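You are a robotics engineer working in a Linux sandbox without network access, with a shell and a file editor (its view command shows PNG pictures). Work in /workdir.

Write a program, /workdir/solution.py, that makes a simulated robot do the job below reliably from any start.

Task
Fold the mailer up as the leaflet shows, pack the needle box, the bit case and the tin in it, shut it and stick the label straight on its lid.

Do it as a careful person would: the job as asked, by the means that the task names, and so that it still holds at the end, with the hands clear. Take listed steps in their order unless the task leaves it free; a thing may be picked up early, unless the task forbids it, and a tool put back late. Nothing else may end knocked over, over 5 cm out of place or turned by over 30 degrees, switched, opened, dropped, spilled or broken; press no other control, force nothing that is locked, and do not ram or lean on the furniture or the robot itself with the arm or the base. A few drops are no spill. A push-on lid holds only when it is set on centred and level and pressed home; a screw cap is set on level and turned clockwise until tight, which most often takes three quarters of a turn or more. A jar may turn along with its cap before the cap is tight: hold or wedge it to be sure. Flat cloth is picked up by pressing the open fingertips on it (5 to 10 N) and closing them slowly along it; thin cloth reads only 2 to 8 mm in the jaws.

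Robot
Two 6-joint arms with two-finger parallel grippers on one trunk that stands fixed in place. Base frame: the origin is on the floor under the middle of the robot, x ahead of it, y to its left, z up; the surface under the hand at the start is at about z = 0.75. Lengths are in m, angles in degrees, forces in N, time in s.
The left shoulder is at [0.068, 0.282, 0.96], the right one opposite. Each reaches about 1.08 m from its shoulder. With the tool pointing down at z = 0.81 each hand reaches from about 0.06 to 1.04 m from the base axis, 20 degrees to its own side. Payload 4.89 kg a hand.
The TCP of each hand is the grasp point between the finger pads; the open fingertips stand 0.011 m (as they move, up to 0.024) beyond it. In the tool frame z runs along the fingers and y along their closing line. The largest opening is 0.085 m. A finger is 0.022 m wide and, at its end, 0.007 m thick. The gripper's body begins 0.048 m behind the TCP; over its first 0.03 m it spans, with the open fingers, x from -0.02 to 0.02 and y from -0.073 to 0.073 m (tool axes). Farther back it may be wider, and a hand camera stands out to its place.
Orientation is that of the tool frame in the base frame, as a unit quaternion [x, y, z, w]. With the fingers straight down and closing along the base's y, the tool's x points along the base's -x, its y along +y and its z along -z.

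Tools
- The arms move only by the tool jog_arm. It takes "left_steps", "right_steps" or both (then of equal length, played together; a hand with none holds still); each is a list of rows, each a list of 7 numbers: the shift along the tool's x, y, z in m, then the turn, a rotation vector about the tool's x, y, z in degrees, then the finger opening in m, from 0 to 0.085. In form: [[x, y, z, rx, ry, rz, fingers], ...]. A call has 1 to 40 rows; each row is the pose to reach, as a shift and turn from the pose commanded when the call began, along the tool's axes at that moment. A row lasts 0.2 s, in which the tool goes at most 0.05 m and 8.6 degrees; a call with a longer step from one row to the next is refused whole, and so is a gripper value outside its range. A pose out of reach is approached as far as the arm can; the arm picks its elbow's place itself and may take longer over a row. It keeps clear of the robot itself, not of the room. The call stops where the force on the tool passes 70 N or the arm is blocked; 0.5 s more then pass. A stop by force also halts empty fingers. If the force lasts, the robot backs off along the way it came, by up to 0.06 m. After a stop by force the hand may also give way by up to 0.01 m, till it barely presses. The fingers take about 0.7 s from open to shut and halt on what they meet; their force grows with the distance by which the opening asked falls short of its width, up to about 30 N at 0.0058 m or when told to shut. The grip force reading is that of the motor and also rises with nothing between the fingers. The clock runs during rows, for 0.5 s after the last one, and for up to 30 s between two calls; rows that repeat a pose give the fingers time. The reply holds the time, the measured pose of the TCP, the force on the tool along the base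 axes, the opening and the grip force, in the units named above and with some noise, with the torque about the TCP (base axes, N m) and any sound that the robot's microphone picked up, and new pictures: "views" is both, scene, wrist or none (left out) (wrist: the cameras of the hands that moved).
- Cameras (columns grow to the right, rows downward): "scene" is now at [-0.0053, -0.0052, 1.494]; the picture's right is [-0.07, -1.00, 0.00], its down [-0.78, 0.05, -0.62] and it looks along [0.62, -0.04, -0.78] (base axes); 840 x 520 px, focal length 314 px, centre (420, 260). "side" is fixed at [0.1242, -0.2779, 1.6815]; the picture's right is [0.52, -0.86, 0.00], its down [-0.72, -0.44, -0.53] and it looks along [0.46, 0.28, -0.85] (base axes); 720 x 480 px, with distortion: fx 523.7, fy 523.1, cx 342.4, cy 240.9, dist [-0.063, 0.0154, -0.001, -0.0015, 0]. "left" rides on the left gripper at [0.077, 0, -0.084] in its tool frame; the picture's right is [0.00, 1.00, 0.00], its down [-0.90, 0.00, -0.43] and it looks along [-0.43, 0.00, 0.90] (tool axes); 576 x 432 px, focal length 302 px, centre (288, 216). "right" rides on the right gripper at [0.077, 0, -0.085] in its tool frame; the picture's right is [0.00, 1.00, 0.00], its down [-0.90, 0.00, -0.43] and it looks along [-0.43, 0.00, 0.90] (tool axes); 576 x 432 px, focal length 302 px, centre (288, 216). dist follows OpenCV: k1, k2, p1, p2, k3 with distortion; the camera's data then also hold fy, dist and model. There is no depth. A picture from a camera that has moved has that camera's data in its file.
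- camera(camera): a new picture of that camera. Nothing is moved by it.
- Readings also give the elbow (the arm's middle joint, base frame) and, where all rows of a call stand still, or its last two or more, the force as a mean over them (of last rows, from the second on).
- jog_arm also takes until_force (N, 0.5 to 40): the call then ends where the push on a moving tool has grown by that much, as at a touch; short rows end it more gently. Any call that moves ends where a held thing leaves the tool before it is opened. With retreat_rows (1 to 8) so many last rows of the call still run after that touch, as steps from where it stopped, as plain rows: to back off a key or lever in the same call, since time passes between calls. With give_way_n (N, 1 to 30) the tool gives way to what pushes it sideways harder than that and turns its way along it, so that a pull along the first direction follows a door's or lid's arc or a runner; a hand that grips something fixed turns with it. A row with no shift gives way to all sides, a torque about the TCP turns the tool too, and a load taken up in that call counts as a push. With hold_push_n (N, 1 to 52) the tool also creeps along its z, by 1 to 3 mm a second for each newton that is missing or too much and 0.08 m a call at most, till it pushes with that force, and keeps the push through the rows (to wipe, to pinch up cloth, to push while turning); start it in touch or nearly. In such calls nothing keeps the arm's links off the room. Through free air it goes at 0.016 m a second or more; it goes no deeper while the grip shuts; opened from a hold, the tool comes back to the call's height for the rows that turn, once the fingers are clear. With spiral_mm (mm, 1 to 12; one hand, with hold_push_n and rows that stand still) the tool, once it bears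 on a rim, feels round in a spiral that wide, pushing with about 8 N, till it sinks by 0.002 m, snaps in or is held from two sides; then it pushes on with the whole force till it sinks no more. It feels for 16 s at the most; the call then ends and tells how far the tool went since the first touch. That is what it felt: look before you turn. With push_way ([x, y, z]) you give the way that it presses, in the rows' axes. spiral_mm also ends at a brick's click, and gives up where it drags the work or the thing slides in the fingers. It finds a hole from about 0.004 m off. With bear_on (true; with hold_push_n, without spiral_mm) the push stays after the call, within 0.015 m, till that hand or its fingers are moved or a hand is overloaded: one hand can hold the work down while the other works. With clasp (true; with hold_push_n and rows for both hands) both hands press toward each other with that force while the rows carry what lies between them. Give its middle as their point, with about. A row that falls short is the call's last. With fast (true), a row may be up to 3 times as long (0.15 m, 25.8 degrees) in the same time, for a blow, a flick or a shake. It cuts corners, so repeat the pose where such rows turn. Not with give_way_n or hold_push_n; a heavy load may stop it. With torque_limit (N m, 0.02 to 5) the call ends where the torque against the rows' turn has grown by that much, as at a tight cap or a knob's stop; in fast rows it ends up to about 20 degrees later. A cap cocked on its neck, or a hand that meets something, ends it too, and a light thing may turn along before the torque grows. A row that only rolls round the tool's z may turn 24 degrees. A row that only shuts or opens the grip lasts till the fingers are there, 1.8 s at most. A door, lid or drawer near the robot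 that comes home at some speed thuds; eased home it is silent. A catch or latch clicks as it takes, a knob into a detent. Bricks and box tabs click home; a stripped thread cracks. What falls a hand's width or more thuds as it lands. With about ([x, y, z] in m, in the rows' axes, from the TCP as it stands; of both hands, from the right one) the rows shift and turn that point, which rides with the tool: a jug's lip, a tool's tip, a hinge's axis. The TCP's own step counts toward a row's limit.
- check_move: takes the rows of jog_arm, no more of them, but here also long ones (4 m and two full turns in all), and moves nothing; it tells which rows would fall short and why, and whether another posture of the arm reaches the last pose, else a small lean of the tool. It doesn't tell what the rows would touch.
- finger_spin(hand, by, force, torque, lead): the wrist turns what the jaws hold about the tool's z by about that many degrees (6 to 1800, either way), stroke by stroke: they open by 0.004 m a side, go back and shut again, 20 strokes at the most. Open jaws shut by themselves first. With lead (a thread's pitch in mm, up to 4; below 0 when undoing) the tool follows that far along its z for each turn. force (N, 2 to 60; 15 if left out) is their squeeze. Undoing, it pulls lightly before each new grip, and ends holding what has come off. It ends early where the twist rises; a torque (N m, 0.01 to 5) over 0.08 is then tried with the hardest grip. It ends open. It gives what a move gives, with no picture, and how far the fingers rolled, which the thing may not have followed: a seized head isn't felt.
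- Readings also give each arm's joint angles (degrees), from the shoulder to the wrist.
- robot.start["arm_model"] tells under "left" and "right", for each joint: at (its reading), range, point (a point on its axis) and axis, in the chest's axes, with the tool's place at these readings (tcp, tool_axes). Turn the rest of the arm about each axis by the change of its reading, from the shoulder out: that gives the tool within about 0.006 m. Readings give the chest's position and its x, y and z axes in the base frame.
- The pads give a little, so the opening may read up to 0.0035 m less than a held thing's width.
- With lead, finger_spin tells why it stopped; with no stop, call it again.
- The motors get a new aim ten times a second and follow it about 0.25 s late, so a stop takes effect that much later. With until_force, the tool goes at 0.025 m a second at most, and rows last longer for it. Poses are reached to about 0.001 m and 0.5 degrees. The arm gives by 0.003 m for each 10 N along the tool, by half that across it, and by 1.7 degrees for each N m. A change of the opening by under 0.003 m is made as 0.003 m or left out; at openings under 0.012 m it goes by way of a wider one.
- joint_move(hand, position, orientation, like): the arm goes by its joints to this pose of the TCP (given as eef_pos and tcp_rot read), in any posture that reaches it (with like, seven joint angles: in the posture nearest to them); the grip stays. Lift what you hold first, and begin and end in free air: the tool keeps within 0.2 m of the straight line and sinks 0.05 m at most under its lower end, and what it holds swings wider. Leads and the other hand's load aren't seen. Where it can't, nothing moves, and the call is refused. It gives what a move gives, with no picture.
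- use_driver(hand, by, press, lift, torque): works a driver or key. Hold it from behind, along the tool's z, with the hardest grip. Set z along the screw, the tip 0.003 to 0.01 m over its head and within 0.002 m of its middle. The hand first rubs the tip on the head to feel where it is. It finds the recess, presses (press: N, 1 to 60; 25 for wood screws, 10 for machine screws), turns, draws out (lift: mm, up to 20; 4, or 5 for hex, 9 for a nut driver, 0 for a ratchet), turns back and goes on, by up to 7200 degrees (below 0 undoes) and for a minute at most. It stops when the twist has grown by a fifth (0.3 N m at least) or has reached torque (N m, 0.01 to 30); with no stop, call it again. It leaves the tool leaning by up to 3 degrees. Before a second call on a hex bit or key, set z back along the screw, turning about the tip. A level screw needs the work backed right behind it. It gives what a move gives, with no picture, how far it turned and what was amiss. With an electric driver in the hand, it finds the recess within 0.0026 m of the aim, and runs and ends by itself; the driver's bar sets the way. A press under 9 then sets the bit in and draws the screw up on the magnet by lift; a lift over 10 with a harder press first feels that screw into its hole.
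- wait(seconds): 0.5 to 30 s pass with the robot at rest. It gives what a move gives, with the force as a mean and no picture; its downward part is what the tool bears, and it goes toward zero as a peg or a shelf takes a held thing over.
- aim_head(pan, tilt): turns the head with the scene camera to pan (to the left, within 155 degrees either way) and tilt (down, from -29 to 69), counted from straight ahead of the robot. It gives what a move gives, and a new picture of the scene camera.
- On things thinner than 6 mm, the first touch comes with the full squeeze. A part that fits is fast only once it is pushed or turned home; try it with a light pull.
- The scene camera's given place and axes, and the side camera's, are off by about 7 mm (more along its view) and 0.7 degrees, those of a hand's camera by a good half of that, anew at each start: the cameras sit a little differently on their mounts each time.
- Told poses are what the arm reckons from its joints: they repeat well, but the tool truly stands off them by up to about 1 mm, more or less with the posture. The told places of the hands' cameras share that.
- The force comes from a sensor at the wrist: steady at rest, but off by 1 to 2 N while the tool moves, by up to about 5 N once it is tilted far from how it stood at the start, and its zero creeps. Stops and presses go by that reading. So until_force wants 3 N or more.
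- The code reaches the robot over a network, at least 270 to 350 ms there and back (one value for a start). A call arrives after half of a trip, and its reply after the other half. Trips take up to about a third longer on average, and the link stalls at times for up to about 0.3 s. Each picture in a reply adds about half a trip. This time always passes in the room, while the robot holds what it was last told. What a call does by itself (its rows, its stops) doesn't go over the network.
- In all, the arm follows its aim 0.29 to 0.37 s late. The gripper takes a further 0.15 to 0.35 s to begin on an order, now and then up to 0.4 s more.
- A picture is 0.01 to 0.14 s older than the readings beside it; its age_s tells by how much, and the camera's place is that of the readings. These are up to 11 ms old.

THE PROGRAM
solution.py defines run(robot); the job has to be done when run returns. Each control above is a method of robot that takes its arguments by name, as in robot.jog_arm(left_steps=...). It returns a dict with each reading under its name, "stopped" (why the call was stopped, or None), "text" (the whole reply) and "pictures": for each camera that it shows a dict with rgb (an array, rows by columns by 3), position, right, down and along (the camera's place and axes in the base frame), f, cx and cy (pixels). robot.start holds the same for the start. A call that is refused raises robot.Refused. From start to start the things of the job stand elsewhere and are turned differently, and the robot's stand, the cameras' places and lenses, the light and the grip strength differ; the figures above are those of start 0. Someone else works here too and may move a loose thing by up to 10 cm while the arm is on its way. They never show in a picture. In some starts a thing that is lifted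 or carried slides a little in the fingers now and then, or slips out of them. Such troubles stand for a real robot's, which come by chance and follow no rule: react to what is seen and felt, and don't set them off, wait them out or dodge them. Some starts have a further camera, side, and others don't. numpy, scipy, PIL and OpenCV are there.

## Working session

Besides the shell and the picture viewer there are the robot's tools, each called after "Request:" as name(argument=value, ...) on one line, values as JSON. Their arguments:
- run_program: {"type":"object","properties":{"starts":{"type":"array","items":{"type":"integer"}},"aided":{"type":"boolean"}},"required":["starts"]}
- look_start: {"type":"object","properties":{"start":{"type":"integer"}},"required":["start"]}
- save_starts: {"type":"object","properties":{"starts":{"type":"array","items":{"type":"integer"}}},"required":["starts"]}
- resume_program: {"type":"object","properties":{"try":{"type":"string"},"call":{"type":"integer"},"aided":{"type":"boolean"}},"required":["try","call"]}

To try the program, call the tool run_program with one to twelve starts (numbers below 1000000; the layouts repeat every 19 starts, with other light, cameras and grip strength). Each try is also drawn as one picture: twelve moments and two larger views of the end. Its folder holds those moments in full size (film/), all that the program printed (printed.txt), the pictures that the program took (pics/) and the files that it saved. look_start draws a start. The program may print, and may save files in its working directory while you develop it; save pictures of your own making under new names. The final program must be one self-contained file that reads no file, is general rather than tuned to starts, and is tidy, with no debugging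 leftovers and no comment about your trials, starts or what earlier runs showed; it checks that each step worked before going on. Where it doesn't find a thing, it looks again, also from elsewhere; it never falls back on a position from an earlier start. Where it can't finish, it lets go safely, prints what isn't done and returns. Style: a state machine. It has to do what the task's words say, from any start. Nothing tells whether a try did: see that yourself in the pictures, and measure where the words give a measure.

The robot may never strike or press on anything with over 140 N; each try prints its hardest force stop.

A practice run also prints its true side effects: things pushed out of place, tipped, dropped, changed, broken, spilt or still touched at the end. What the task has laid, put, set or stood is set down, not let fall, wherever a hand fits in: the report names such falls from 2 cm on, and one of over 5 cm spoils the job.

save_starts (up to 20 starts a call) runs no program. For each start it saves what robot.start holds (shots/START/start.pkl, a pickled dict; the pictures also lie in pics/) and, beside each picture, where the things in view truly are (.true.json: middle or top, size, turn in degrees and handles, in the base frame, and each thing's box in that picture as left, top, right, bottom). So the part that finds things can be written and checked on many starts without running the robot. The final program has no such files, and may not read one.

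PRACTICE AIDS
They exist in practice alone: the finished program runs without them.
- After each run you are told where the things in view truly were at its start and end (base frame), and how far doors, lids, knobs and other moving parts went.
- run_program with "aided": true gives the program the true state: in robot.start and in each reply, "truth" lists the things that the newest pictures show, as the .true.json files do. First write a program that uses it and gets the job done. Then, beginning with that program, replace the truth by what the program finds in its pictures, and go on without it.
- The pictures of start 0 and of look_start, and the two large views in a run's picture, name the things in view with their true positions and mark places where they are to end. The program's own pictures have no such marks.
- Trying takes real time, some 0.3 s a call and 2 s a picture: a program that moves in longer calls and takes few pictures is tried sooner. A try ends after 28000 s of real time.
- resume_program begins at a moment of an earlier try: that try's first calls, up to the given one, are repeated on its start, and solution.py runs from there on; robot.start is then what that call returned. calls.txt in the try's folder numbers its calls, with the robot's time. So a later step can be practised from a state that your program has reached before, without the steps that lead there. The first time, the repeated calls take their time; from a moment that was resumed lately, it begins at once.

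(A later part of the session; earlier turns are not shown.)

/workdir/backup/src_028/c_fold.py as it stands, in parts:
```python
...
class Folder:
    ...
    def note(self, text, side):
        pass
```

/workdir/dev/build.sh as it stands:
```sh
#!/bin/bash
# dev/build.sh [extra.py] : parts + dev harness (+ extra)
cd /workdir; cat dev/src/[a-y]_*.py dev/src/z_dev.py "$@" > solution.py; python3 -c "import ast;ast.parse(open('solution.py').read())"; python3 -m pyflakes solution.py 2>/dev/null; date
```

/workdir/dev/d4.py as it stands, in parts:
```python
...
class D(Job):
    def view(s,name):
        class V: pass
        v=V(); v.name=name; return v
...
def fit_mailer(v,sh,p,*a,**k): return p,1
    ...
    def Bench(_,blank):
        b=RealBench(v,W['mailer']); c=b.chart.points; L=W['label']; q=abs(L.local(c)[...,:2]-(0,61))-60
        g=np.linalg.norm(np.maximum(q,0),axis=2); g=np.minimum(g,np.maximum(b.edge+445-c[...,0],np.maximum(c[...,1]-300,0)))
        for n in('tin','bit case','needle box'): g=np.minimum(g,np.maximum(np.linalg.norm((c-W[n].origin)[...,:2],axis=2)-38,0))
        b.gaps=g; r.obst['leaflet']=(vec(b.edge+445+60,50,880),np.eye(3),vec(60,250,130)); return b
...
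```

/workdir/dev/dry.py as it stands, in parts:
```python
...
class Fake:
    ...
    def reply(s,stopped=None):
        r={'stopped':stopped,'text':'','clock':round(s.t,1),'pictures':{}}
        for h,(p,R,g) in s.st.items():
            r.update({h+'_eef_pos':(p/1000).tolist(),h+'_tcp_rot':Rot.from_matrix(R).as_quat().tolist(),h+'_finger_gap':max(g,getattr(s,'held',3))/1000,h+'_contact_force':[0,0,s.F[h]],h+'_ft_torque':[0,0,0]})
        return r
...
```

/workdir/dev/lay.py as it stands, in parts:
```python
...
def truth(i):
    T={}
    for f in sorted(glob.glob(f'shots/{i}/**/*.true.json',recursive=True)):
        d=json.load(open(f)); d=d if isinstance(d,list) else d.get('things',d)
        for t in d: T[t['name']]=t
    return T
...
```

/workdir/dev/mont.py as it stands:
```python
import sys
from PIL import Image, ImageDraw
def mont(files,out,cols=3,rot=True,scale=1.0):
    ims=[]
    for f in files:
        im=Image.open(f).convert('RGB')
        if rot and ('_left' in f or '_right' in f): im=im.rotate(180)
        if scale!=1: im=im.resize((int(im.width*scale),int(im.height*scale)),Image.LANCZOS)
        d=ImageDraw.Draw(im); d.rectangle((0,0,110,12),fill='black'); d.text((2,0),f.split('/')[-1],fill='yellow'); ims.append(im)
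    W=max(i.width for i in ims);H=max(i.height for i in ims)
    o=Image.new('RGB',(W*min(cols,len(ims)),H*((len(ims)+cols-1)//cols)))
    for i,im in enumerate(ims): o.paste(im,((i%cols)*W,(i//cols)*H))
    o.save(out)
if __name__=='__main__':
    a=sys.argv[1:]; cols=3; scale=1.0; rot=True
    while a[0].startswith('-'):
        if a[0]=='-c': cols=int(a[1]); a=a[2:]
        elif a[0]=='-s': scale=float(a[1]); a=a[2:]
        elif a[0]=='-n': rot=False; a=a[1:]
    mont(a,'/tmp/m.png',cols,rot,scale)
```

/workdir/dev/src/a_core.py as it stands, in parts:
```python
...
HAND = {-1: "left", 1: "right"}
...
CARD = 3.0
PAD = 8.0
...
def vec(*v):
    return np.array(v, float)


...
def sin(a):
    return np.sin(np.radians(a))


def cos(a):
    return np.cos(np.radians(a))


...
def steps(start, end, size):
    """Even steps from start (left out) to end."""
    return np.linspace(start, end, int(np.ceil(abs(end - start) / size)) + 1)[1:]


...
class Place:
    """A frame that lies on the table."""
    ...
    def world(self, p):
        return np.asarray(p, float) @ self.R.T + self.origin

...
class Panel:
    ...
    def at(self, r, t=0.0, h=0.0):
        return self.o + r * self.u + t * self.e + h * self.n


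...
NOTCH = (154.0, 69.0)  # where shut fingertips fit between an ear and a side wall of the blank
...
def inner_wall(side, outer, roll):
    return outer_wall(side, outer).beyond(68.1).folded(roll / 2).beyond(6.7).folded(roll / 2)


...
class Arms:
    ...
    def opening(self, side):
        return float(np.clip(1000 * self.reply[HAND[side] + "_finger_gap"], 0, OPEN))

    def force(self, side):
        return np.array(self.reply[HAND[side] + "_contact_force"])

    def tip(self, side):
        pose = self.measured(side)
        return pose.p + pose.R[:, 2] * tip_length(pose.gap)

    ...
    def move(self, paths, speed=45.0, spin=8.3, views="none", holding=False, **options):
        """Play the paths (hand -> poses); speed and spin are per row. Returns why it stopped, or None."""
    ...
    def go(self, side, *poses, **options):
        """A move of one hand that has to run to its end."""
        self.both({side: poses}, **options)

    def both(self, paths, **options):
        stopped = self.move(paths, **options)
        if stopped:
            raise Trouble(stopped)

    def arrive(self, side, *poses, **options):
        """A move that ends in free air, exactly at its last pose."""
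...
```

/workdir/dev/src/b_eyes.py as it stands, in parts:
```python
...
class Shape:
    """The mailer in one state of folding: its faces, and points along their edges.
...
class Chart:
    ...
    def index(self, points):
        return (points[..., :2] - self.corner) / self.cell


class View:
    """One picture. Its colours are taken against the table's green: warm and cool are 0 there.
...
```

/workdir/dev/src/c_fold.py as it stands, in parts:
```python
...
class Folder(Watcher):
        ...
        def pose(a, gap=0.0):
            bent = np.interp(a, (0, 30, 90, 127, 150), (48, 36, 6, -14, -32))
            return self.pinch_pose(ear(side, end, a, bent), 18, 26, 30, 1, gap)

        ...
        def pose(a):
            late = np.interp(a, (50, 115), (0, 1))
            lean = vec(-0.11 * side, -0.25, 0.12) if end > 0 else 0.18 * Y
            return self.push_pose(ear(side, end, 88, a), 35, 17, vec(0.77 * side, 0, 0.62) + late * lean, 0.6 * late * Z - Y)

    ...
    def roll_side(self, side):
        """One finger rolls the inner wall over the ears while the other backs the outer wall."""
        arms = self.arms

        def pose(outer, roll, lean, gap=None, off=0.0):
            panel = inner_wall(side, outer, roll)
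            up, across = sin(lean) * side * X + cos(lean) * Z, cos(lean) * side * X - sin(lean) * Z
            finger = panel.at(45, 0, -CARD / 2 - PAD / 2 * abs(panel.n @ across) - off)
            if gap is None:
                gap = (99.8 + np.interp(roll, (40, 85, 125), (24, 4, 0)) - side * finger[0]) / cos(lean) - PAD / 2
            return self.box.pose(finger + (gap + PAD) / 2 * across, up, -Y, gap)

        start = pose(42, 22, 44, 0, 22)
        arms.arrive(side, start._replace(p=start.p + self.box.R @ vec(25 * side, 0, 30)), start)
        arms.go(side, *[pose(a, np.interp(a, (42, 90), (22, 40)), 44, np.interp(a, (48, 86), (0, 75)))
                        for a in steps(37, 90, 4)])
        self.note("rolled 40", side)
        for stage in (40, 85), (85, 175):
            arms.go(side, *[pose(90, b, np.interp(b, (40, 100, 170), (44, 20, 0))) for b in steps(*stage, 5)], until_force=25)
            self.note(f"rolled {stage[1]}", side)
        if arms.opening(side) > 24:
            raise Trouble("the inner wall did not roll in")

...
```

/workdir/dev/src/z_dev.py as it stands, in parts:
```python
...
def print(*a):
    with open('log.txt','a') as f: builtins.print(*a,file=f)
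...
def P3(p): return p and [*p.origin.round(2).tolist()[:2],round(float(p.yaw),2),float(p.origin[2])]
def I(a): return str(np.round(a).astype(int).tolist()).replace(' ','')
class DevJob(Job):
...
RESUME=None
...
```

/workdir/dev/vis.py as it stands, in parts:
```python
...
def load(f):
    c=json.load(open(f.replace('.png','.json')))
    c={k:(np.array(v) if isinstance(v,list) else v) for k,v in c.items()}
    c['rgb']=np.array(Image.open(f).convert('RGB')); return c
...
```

```bash
cd /workdir && python3 - <<'E'
def sub(f,a,b):
    s=open(f).read(); assert s.count(a)==1,(f,a,s.count(a)); open(f,'w').write(s.replace(a,b))
c='dev/src/c_fold.py'
s=open(c).read(); i=s.index("        def pose(outer, roll, lean, gap=None"); j=s.index("        if arms.opening(side) > 24")
s=s[:i]+'''        def pose(roll, off=0.0):
            panel = inner_wall(side, np.interp(roll, (22, 70, 92), (42, 72, 90)), roll)
            lean, backing = np.interp(roll, (70, 100, 170), (44, 20, 0)), np.interp(roll, (70, 92, 125), (138, 104, 99.8))
            up, across = sin(lean) * side * X + cos(lean) * Z, cos(lean) * side * X - sin(lean) * Z
            finger = panel.at(45, 0, -CARD / 2 - PAD / 2 * abs(panel.n @ across) - off)
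            gap = (backing - side * finger[0]) / cos(lean) - PAD / 2 if roll > 70 else 71
            return self.box.pose(finger + (gap + PAD) / 2 * across, up, -Y, gap)

        start = pose(22, 22)
        arms.arrive(side, start._replace(p=start.p + self.box.R @ vec(15 * side, 0, 35)), start)
        arms.go(side, pose(22, 11), *map(pose, steps(18, 70, 4)))
        self.note("rolled 70", side)
        for stage in (70, 92, 2.5), (92, 175, 5):
            arms.go(side, *map(pose, steps(*stage)), until_force=25)
            self.note(f"rolled {stage[1]}", side)
'''+s[j:]
open(c,'w').write(s)
E
cat > dev/res.py <<'E'
"""dev/res.py RUN_start state [k] -> prints RESUME line for the k-th (default first) entry of that state"""
import sys,json
L=[d for d in map(json.loads,open(f'/workdir/runs/{sys.argv[1]}/states.txt')) if d['state']==sys.argv[2]]
d=L[int(sys.argv[3]) if len(sys.argv)>3 else 0]
print('nan=NaN=float("nan")\nRESUME='+repr(d)); print('call',d['n'],file=sys.stderr)
E
python3 dev/res.py 031_start13 square > /tmp/x.py; cat >> /tmp/x.py <<'E'
def slide(self, way, diagonal):
    arms = self.arms
    def poses(*stations):
        return {side: [place.pose(side * vec(NOTCH[0] + slack, diagonal * (NOTCH[1] + slack), 0) + z * Z, Z, -Y) for place, slack, z in stations] for side in HAND}
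    arms.both(poses((self.box, 7, 120), (self.box, 7, 28)))
    arms.both(poses((self.box, 7, 4)), until_force=6)
    arms.both(poses((self.box, 7, -2), (self.box, 7, -2)), speed=3)
    def show(t):
        print(t,*[f"{I(arms.tip(s)*[1,1,10]-[0,0,7500])} F{I(arms.force(s))} T{np.round(arms.reply[HAND[s]+'_ft_torque'],1).tolist()}" for s in HAND])
    show('down'); print('way',[P3(p)[:3] for p in way[::4]])
    k=0; n=0
    while k<len(way) and n<8:
        st=arms.move(poses(*[(place, 0, -2) for place in way[k:k+3]]), speed=7, spin=2, until_force=14, views='none')
        show(f'{k} {st and st[:40]}')
        if st:
            n+=1; self.view('scene'); self.view('right'); self.view('left'); self.box=way[k]; self.note('stop',1)
        else: k+=3
    self.box=way[-1]; self.note('slid',1)
    raise RuntimeError
DevJob.slide=slide
E
dev/build.sh /tmp/x.py
```

```text
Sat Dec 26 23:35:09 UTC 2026call 60
```

Request:
resume_program(try="031_start13", call=60, aided=true)

```text
start 13: the program ran to its end; ended at 149 s after 50 calls; force stops 0; side effects: sk box left front ear is still touched; picture: runs/032_start13/film.png
truly, at the start (base frame, m): mailer middle [0.49, -0.159, 0.752], turned -126.0 degrees; needle box middle [0.393, 0.087, 0.759], turned 7.0 degrees; mailer inside top [0.493, -0.162, 0.753], turned -126.0 degrees; bit case middle [0.557, 0.31, 0.758], turned -174.0 degrees; tin middle [0.641, 0.129, 0.758], turned 26.0 degrees; label middle [0.438, -0.462, 0.826], turned -98.0 degrees; mailer left inner wall middle [0.612, 0.007, 0.752], turned to -0.0 degrees (shut 90.0, open 0.0); mailer left front ear middle [0.491, -0.012, 0.752], turned to 0.0 degrees (shut 90.0, open 0.0); mailer left wall top middle [0.591, -0.022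, 0.752], turned to -0.0 degrees (shut 90.0, open 0.0); label feeder middle [0.498, -0.47, 0.787], turned -98.0 degrees; mailer left outer wall middle [0.568, -0.052, 0.752], turned to 0.0 degrees (shut 90.0, open 0.0); mailer right lid wing middle [0.564, -0.353, 0.751], turned to 0.0 degrees (shut 90.0, open 0.0); mailer right back ear middle [0.489, -0.306, 0.752], turned to -0.0 degrees (shut 90.0, open 0.0); mailer tuck flap middle [0.697, -0.312, 0.751], turned to 0.0 degrees (shut 90.0, open 0.0); mailer lid middle [0.631, -0.263, 0.751], turned to 0.0 degrees (shut 90.0, open 0.0); mailer left back ear middle [0.63, -0.115, 0.752], turned to -0.0 degrees (shut 90.0, open 0.0)
truly, at the end (base frame, m): mailer middle [0.494, -0.148, 0.752], turned -125.0 degrees; needle box middle [0.43, 0.53, 0.759], turned 0.0 degrees; mailer inside top [0.498, -0.15, 0.753], turned -125.0 degrees; bit case middle [0.55, 0.53, 0.758], turned -180.0 degrees; tin middle [0.668, 0.53, 0.758], turned 31.0 degrees; label middle [0.438, -0.462, 0.826], turned -98.0 degrees; mailer left front ear middle [0.491, -0.001, 0.752], turned to 0.0 degrees (shut 90.0, open 0.0); mailer right back ear middle [0.498, -0.295, 0.752], turned to 0.0 degrees (shut 90.0, open 0.0); mailer right wall top middle [0.398, -0.288, 0.752], turned to 0.0 degrees (shut 90.0, open 0.0); mailer right outer wall middle [0.419, -0.257, 0.752], turned to -0.0 degrees (shut 90.0, open 0.0); mailer left outer wall middle [0.57, -0.039, 0.752], turned to 0.0 degrees (shut 90.0, open 0.0); mailer left wall top middle [0.591, -0.008, 0.752], turned to 0.0 degrees (shut 90.0, open 0.0); mailer right inner wall middle [0.377, -0.318, 0.752], turned to 0.0 degrees (shut 90.0, open 0.0); mailer left inner wall middle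 [0.612, 0.022, 0.752], turned to -0.0 degrees (shut 90.0, open 0.0); mailer right lid wing middle [0.574, -0.339, 0.752], turned to 0.0 degrees (shut 90.0, open 0.0); mailer front wall middle [0.422, -0.098, 0.752], turned to -0.0 degrees (shut 90.0, open 0.0)
truly, parts that move: mailer left inner wall turns from 90 (shut) to 0 (open) degrees: -0 at the start, -0 to -0 on the way, -0 at the end; mailer left front ear turns from 90 (shut) to 0 (open) degrees: 0 at the start, 0 to 0 on the way, 0 at the end; mailer left wall top turns from 90 (shut) to 0 (open) degrees: -0 at the start, -0 to -0 on the way, 0 at the end; mailer left outer wall turns from 90 (shut) to 0 (open) degrees: 0 at the start, 0 to 0 on the way, 0 at the end; mailer right lid wing turns from 90 (shut) to 0 (open) degrees: 0 at the start, 0 to 0 on the way, 0 at the end; mailer right back ear turns from 90 (shut) to 0 (open) degrees: -0 at the start, -0 to 0.1 on the way, 0 at the end; mailer tuck flap turns from 90 (shut) to 0 (open) degrees: 0 at the start, 0 to 0 on the way, 0 at the end; mailer lid turns from 90 (shut) to 0 (open) degrees: 0 at the start, 0 to 0 on the way, 0 at the end
left undone: CRASH
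```

```bash
cd /workdir; cat runs/032_start13/log.txt | cut -c1-220 | head -30; ls runs/032_start13/pics | grep png | tr '\n' ' '; python3 dev/mont.py -c 2 $(ls runs/032_start13/pics/*right.png | tail -1) $(ls runs/032_start13/pics/*left.png | tail -1) $(ls runs/032_start13/pics/*scene.png | tail -1)
```

```text
[102|60] STATE square
[103|62] sight 0.98 err 0.8 0.4 -0.5
[108|66] sight 0.98 err 1.3 -0.1 -0.5
down [522,15,1] F[-1,0,5] T[0.0, -0.1, 0.0] [455,-334,-4] F[0,0,3] T[-0.0, 0.0, -0.0]
way [[489.14, -150.86, -124.65], [489.14, -114.5, -117.28], [489.14, -78.14, -109.92], [489.14, -41.77, -102.56], [489.14, -5.41, -95.2], [489.14, 30.95, -87.84], [478.8, 74.31, -86.0], [465.0, 120.0, -86.0]]
0 stopped in row 7 (right hand): the force [509,32,2] F[-2,1,3] T[0.0, 0.0, -0.0] [463,-309,-4] F[0,2,3] T[0.1, -0.1, 0.0]
[119|73] stop r[145,68,0] F[-2,-1,3] g0 M[-9,3,-1]
0 stopped in row 4 (left hand): the force  [518,19,3] F[1,-2,2] T[-0.1, 0.0, 0.0] [460,-315,-7] F[0,0,7] T[-0.1, 0.0, 0.0]
[123|78] stop r[152,70,-1] F[0,0,7] g0 M[-3,5,0]
0 stopped in row 3 (left hand): the force  [518,19,3] F[0,0,1] T[0.0, -0.0, 0.0] [460,-315,-6] F[1,0,1] T[0.1, -0.0, 0.0]
[127|83] stop r[152,70,-1] F[-1,0,1] g0 M[-3,5,0]
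0 stopped in row 4 (right hand): the force [518,20,3] F[-4,3,6] T[0.0, 0.0, 0.0] [462,-313,-5] F[1,2,3] T[0.1, -0.0, -0.0]
[131|88] stop r[149,69,-1] F[-2,0,3] g0 M[-5,3,0]
0 stopped in row 2 (left hand): the force  [519,18,3] F[0,0,0] T[-0.0, -0.0, 0.0] [462,-313,-5] F[-1,0,0] T[-0.0, -0.1, 0.0]
[134|93] stop r[149,70,-1] F[0,-1,0] g0 M[-4,3,0]
0 stopped in row 4 (right hand): the force [517,20,2] F[-1,2,3] T[0.1, 0.0, -0.0] [461,-313,-6] F[0,1,4] T[0.1, -0.1, -0.0]
[138|98] stop r[149,69,-1] F[-1,-1,4] g0 M[-5,3,0]
0 stopped in row 2 (left hand): the force  [518,19,3] F[0,0,0] T[-0.1, -0.0, 0.0] [460,-314,-6] F[-1,0,6] T[-0.0, 0.0, -0.1]
[142|103] stop r[151,69,-1] F[1,-1,6] g0 M[-4,3,0]
0 stopped in row 4 (right hand): the force [517,20,2] F[-1,3,3] T[0.1, 0.0, -0.0] [461,-312,-4] F[0,1,1] T[0.0, -0.1, -0.0]
[146|108] stop r[149,69,0] F[-1,-1,1] g0 M[-5,2,0]
[146|109] slid r[431,-34,0] F[-1,0,1] g0 M[269,10,-39]
Traceback (most recent call last):
  File "solution.py", line 1373, in run
    try: left=work(job,state)
              ~~~~^^^^^^^^^^^
  File "solution.py", line 1284, in work
    state, job.attempt = STATES[state].action(job) or STATES[state].then, 0
                         ~~~~~~~~~~~~~~~~~~~~^^^^^
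  File "solution.py", line 1127, in square
078_scene.png 080_scene.png 082_scene.png 083_left.png 084_right.png 090_scene.png 091_right.png 092_left.png 093_scene.png 095_scene.png 096_right.png 097_left.png 098_scene.png 100_scene.png 101_right.png 102_left.png 103_scene.png 105_scene.png 106_right.png 107_left.png 108_scene.png 110_scene.png 111_right.png 112_left.png 113_scene.png 115_scene.png 116_right.png 117_left.png 118_scene.png 120_scene.png 121_right.png 122_left.png 123_scene.png 125_scene.png 126_right.png 127_left.png 128_scene.png 129_scene.png 
```

View /tmp/m.png

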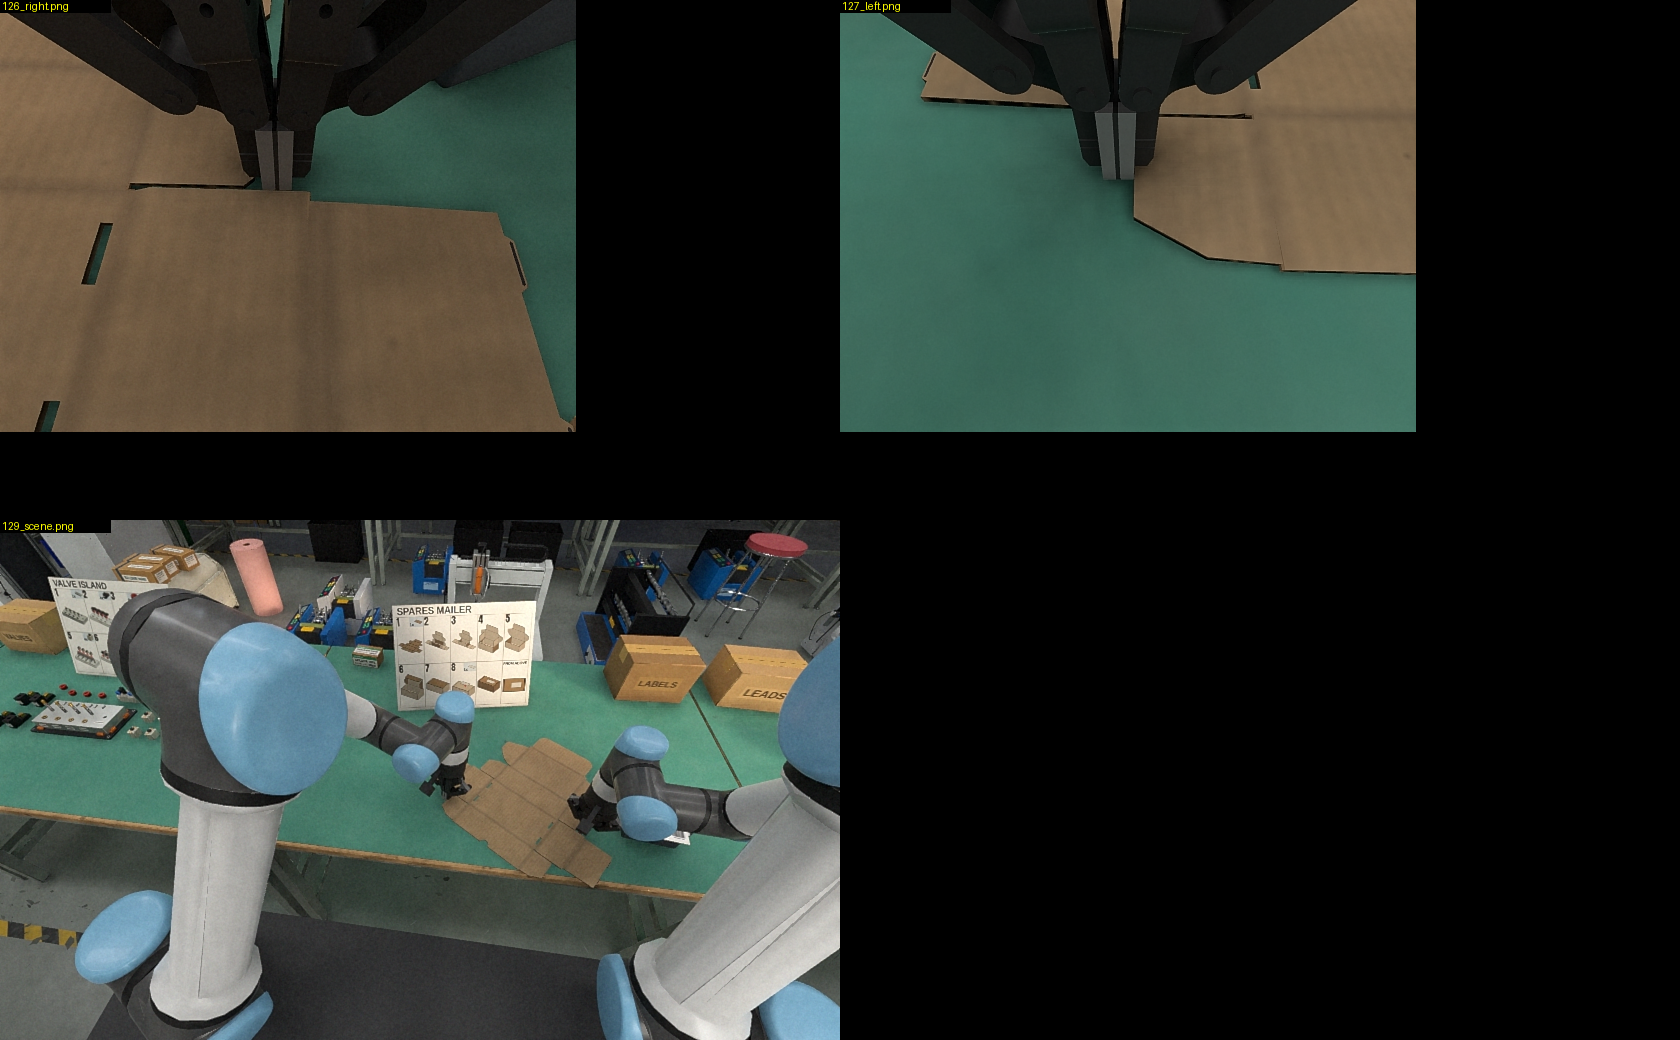

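```bash
cd /workdir && python3 dev/mont.py -c 2 $(ls runs/031_start13/pics/*scene.png | tail -3|head -2); python3 - <<'E'
import sys,glob,pickle; sys.path.insert(0,'dev')
from lay import truth
exec(''.join(open(f).read() for f in sorted(glob.glob('/workdir/dev/src/[a-b]_*.py'))))
for s in range(19):
    T=truth(s); m=T['mailer']; p=Place(m['centre'][0]*1000,m['centre'][1]*1000,m['yaw']); S=pickle.load(open(f'shots/{s}/start.pkl','rb'))
    v=View('scene',S['pictures']['scene'],defaultdict(lambda:np.zeros(7))); p2,sh=fit_mailer([v],Shape({}),p); b=Bench(v,p2)
    print(s,'edge',b.edge,'over',round(p2.world(b.outline)[:,0].min()-b.edge),round(sh,2),end=' | ')
E
```

```text
0 edge 430.0 over 41 0.98 | 1 edge 340.0 over -19 1.0 | 2 edge 540.0 over 65 0.98 | 3 edge 480.0 over -13 0.92 | 4 edge 395.0 over 38 0.99 | 5 edge 430.0 over 32 0.98 | 6 edge 495.0 over 59 0.99 | 7 edge 445.0 over 66 0.98 | 8 edge 490.0 over 57 0.99 | 9 edge 380.0 over -16 0.98 | 10 edge 340.0 over 33 1.0 | 11 edge 335.0 over -6 0.98 | 12 edge 335.0 over 47 0.98 | 13 edge 340.0 over -26 0.98 | 14 edge 545.0 over -25 0.98 | 15 edge 505.0 over 13 0.99 | 16 edge 395.0 over 19 0.99 | 17 edge 380.0 over -44 1.0 | 18 edge 455.0 over 37 0.98 | 
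```

View /tmp/m.png

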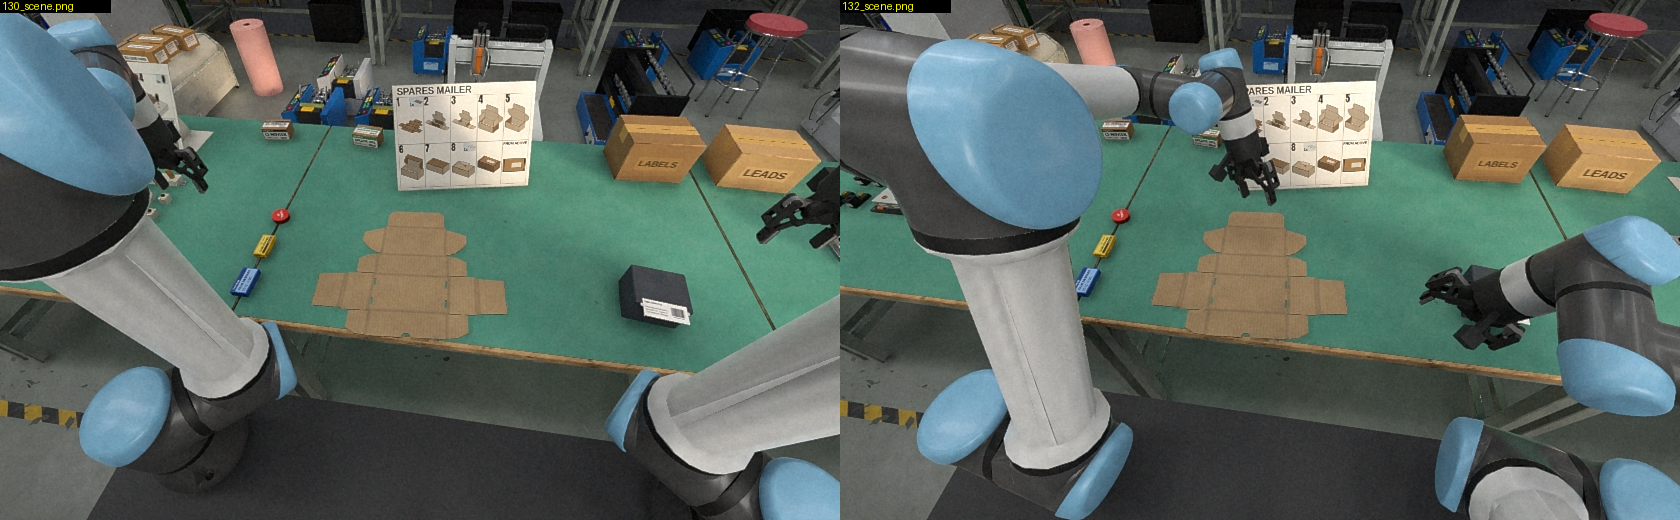

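```bash
cd /workdir && wc -l dev/src/*.py && cat dev/build.sh
```

```text
  300 dev/src/a_core.py
  319 dev/src/b_eyes.py
  279 dev/src/c_fold.py
  100 dev/src/d_pack.py
   63 dev/src/e_label.py
  241 dev/src/f_job.py
   73 dev/src/z_dev.py
 1375 total
#!/bin/bash
# dev/build.sh [extra.py] : parts + dev harness (+ extra)
cd /workdir; cat dev/src/[a-y]_*.py dev/src/z_dev.py "$@" > solution.py; python3 -c "import ast;ast.parse(open('solution.py').read())"; python3 -m pyflakes solution.py 2>/dev/null; date
```

```bash
cd /workdir && cat dev/src/a_core.py
```

```text
"""Fold a roll-end mailer, pack three things in it, shut it and label it.

Lengths are in mm and angles in degrees, except where a robot call wants metres.
The mailer's frame has its origin under the middle of the base panel, x along the
long side to the right, y toward the lid and z up.
"""
import re
from collections import defaultdict, namedtuple
from functools import partial

import cv2
import numpy as np
from scipy import ndimage, optimize
from scipy.spatial.transform import Rotation

X, Y, Z = np.eye(3)
HAND = {-1: "left", 1: "right"}
TABLE = 750.0
CARD = 3.0
PAD = 8.0
OPEN = 85.0
UNKNOWN = float("nan")

Pose = namedtuple("Pose", "p R gap")


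class Trouble(Exception):
    """A step did not work out."""


# ---------------------------------------------------------------- geometry

def vec(*v):
    return np.array(v, float)


def unit(v):
    return np.asarray(v, float) / np.linalg.norm(v)


def sin(a):
    return np.sin(np.radians(a))


def cos(a):
    return np.cos(np.radians(a))


def turn(axis, angle):
    return Rotation.from_rotvec(unit(axis) * np.radians(angle)).as_matrix()


def angle_between(Ra, Rb):
    return np.degrees(Rotation.from_matrix(Ra.T @ Rb).magnitude())


def wrap(angle, period=360):
    return (angle + period / 2) % period - period / 2


def steps(start, end, size):
    """Even steps from start (left out) to end."""
    return np.linspace(start, end, int(np.ceil(abs(end - start) / size)) + 1)[1:]


def tool_axes(up, cam):
    """Tool frame whose wrist lies toward up and whose camera lies toward cam."""
    z = -unit(up)
    x = unit(cam - z * (cam @ z))
    return np.column_stack([x, np.cross(z, x), z])


def tip_length(gap):
    """How far the fingertips stand beyond the TCP at this opening."""
    return np.sqrt(57.5 ** 2 - (gap / 2 - 5.7) ** 2) - 33.0


class Place:
    """A frame that lies on the table."""

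    def __init__(self, x, y, yaw, z=TABLE):
        self.origin, self.yaw, self.R = vec(x, y, z), yaw, turn(Z, yaw)

    def world(self, p):
        return np.asarray(p, float) @ self.R.T + self.origin

    def local(self, p):
        return (np.asarray(p, float) - self.origin) @ self.R

    def offset(self, other, period=360):
        """How far apart two places are; a degree counts as 2 mm."""
        return np.linalg.norm([*(self.origin - other.origin)[:2], 2 * wrap(self.yaw - other.yaw, period)])

    def pose(self, tip, up, cam, gap=0.0, width=None):
        """Hand pose with the middle of the fingertips at tip; width is what the jaws really span."""
        R = self.R @ tool_axes(np.asarray(up, float), np.asarray(cam, float))
        return Pose(self.world(tip) - R[:, 2] * tip_length(gap if width is None else width), R, gap)


class Panel:
    """A panel's middle plane: o on its hinge, u outward from it, e along it, n the way it folds."""

    def __init__(self, o, u, e, n):
        self.o, self.u, self.e, self.n = o, u, e, n

    def folded(self, a):
        return Panel(self.o, cos(a) * self.u + sin(a) * self.n, self.e, cos(a) * self.n - sin(a) * self.u)

    def beyond(self, r):
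        return Panel(self.o + r * self.u, self.u, self.e, self.n)

    def beside(self, t):
        return Panel(self.o + t * self.e, np.sign(t) * self.e, self.u, self.n)

    def at(self, r, t=0.0, h=0.0):
        return self.o + r * self.u + t * self.e + h * self.n


EAR, INNER, WING, FLAP, LID, WALL = 49.0, 66.4, 58.5, 62.5, 105.4, 68.5  # the panels' lengths
NOTCH = (154.0, 69.0)  # where shut fingertips fit between an ear and a side wall of the blank
SHUT, FEEDER = 70.0, 76.0  # the heights of the shut lid and of the label on its feeder


def long_wall(end, a):
    """The back (end = 1) or front (end = -1) wall."""
    return Panel(vec(0, 54 * end, CARD / 2), end * Y, X, Z).folded(a)


def ear(side, end, wall, a):
    return long_wall(end, wall).beside(95 * side).folded(a)


def outer_wall(side, a):
    return Panel(vec(98.3 * side, 0, CARD / 2), side * X, Y, Z).folded(a)


def inner_wall(side, outer, roll):
    return outer_wall(side, outer).beyond(68.1).folded(roll / 2).beyond(6.7).folded(roll / 2)


def lid(a, wall=90):
    return long_wall(1, wall).beyond(67.6).folded(a)


def wing(side, a, lid_angle=0):
    return lid(lid_angle).beside(87.5 * side).folded(a)


def flap(a, lid_angle=0):
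    return lid(lid_angle).beyond(LID).folded(a)


# ---------------------------------------------------------------- arms

def wrist_of(side, p, R):
    """Arm's stretch (shoulder to wrist), the wrist's bend and its roll for a tool pose."""
    z = R[:, 2]
    d = p - 242 * z - vec(60, -420 * side, 960)
    azimuth = np.degrees(np.arctan2(d[1], d[0]) - side * np.arcsin(min(1, 134 / np.hypot(d[0], d[1]))))
    normal = vec(-sin(azimuth), cos(azimuth), 0)
    axis = unit(np.cross(z, normal))
    stretch = np.linalg.norm(d - 100 * axis - 134 * side * normal)
    bend = np.degrees(np.arccos(np.clip(side * z @ normal, -1, 1)))
    roll = np.degrees(np.arctan2(np.cross(R[:, 0], axis) @ z, -axis @ R[:, 0]))
    return stretch, bend, roll


class Arms:
    """Keeps the commanded poses and turns paths of poses into jog_arm calls. Hands are -1 (left) and 1."""

    def __init__(self, robot):
        self.robot, self.reply = robot, robot.start
        self.aim = {side: self.measured(side) for side in HAND}
        self.bearing, self.clicks = set(), 0

    def measured(self, side):
        name = HAND[side]
        return Pose(1000 * np.array(self.reply[name + "_eef_pos"]),
                    Rotation.from_quat(self.reply[name + "_tcp_rot"]).as_matrix(), self.opening(side))

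    def opening(self, side):
        return float(np.clip(1000 * self.reply[HAND[side] + "_finger_gap"], 0, OPEN))

    def force(self, side):
        return np.array(self.reply[HAND[side] + "_contact_force"])

    def tip(self, side):
        pose = self.measured(side)
        return pose.p + pose.R[:, 2] * tip_length(pose.gap)

    def resync(self, side):
        self.aim[side] = self.measured(side)._replace(gap=self.aim[side].gap)

    def rows(self, side, poses, speed, spin):
        """Fill in the rows between the poses; the wrist rolls within its range, not by the short way."""
        out, a = [], self.aim[side]
        for b in poses:
            swing = np.cross(a.R[:, 2], b.R[:, 2])
            tilt = np.degrees(np.arctan2(np.linalg.norm(swing), a.R[:, 2] @ b.R[:, 2]))
            swing = swing if tilt > 1e-6 else X
            rest = (turn(swing, tilt) @ a.R).T @ b.R
            roll = np.degrees(np.arctan2(rest[1, 0], rest[0, 0]))
            wanted = wrist_of(side, b.p, b.R)[2] - wrist_of(side, a.p, a.R)[2]
            if abs(roll) > 20:
                roll += 360 * round((wanted - roll) / 360)
            n = int(max(1, np.ceil(np.linalg.norm(b.p - a.p) / speed), np.ceil(np.hypot(tilt, roll) / spin)))
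            for t in np.arange(1, n + 1) / n:
                out.append(Pose(a.p + t * (b.p - a.p), turn(swing, t * tilt) @ a.R @ turn(Z, t * roll), b.gap))
            a = b
        return out

    def move(self, paths, speed=45.0, spin=8.3, views="none", holding=False, **options):
        """Play the paths (hand -> poses); speed and spin are per row. Returns why it stopped, or None."""
        for _ in range(12):
            rows = {side: self.rows(side, poses, speed, spin) for side, poses in paths.items()}
            count = max(map(len, rows.values()))
            rows = {side: r + [r[-1]] * (count - len(r)) for side, r in rows.items()}
            done = min(count, 40)
            for side, poses in rows.items():
                a = self.aim[side]
                options[HAND[side] + "_steps"] = [
                    [*(a.R.T @ (b.p - a.p) / 1000).tolist(),
                     *np.degrees(Rotation.from_matrix(a.R.T @ b.R).as_rotvec()).tolist(), float(b.gap) / 1000]
                    for b in poses[:done]]
            self.reply = self.robot.jog_arm(views=views if done == count else "none", **options)
            self.listen()
            stopped = self.reply["stopped"]
            row = re.search(r"row (\d+)", stopped or "")
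            reached = min(int(row.group(1)), done) if row else done
            for side, poses in rows.items():
                self.aim[side] = poses[reached - 1]
                if stopped or self.lag(side) > 20:
                    self.resync(side)
            brushed = stopped and "left the tool" in stopped and not holding
            if not brushed and (stopped or done == count):
                break
            paths = {side: poses[reached - bool(brushed):] for side, poses in rows.items()}
        return stopped

    def lag(self, side):
        pose, aim = self.measured(side), self.aim[side]
        return max(np.linalg.norm(pose.p - aim.p), 2 * angle_between(pose.R, aim.R))

    def go(self, side, *poses, **options):
        """A move of one hand that has to run to its end."""
        self.both({side: poses}, **options)

    def both(self, paths, **options):
        stopped = self.move(paths, **options)
        if stopped:
            raise Trouble(stopped)

    def arrive(self, side, *poses, **options):
        """A move that ends in free air, exactly at its last pose."""
        self.go(side, *poses, **options)
        if self.lag(side) > 1.5:
            self.resync(side)
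        if np.linalg.norm(self.aim[side].p - poses[-1].p) > 1e-6:
            self.go(side, poses[-1], **options)
            if self.lag(side) > 4 or np.linalg.norm(self.aim[side].p - poses[-1].p) > 1e-6:
                raise Trouble(f"the {HAND[side]} hand does not get to its place")

    def shifted(self, side, shift, gap=None):
        a = self.aim[side]
        return Pose(a.p + shift, a.R, a.gap if gap is None else gap)

    def backed(self, side, distance, gap=None):
        return self.shifted(side, -distance * self.aim[side].R[:, 2], gap)

    def grip(self, side, gap):
        self.go(side, self.aim[side]._replace(gap=gap))
        return self.opening(side)

    def touch(self, side, depth, force=3.0):
        """Go down till the hand meets something; returns whether it did."""
        return bool(self.move({side: [self.shifted(side, -depth * Z)]}, speed=1.2, until_force=force))

    def bear(self, side, force):
        """Press down and keep pressing."""
        down = self.aim[side].R.T @ -Z
        self.bearing.add(side)
        self.go(side, *[self.aim[side]] * 6, hold_push_n=force, bear_on=True, push_way=down.tolist())
        self.resync(side)
        if self.force(side)[2] < force / 2:
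            raise Trouble("the holding hand finds nothing to press on")

    def unbear(self, side):
        if side in self.bearing:
            self.bearing.remove(side)
            self.resync(side)
            self.move({side: [self.shifted(side, 28 * Z)]})
            self.resync(side)

    def wait(self, seconds):
        self.reply = self.robot.wait(seconds=seconds)
        self.listen()

    def listen(self):
        self.clicks += str(self.reply.get("heard")).count("click")
```

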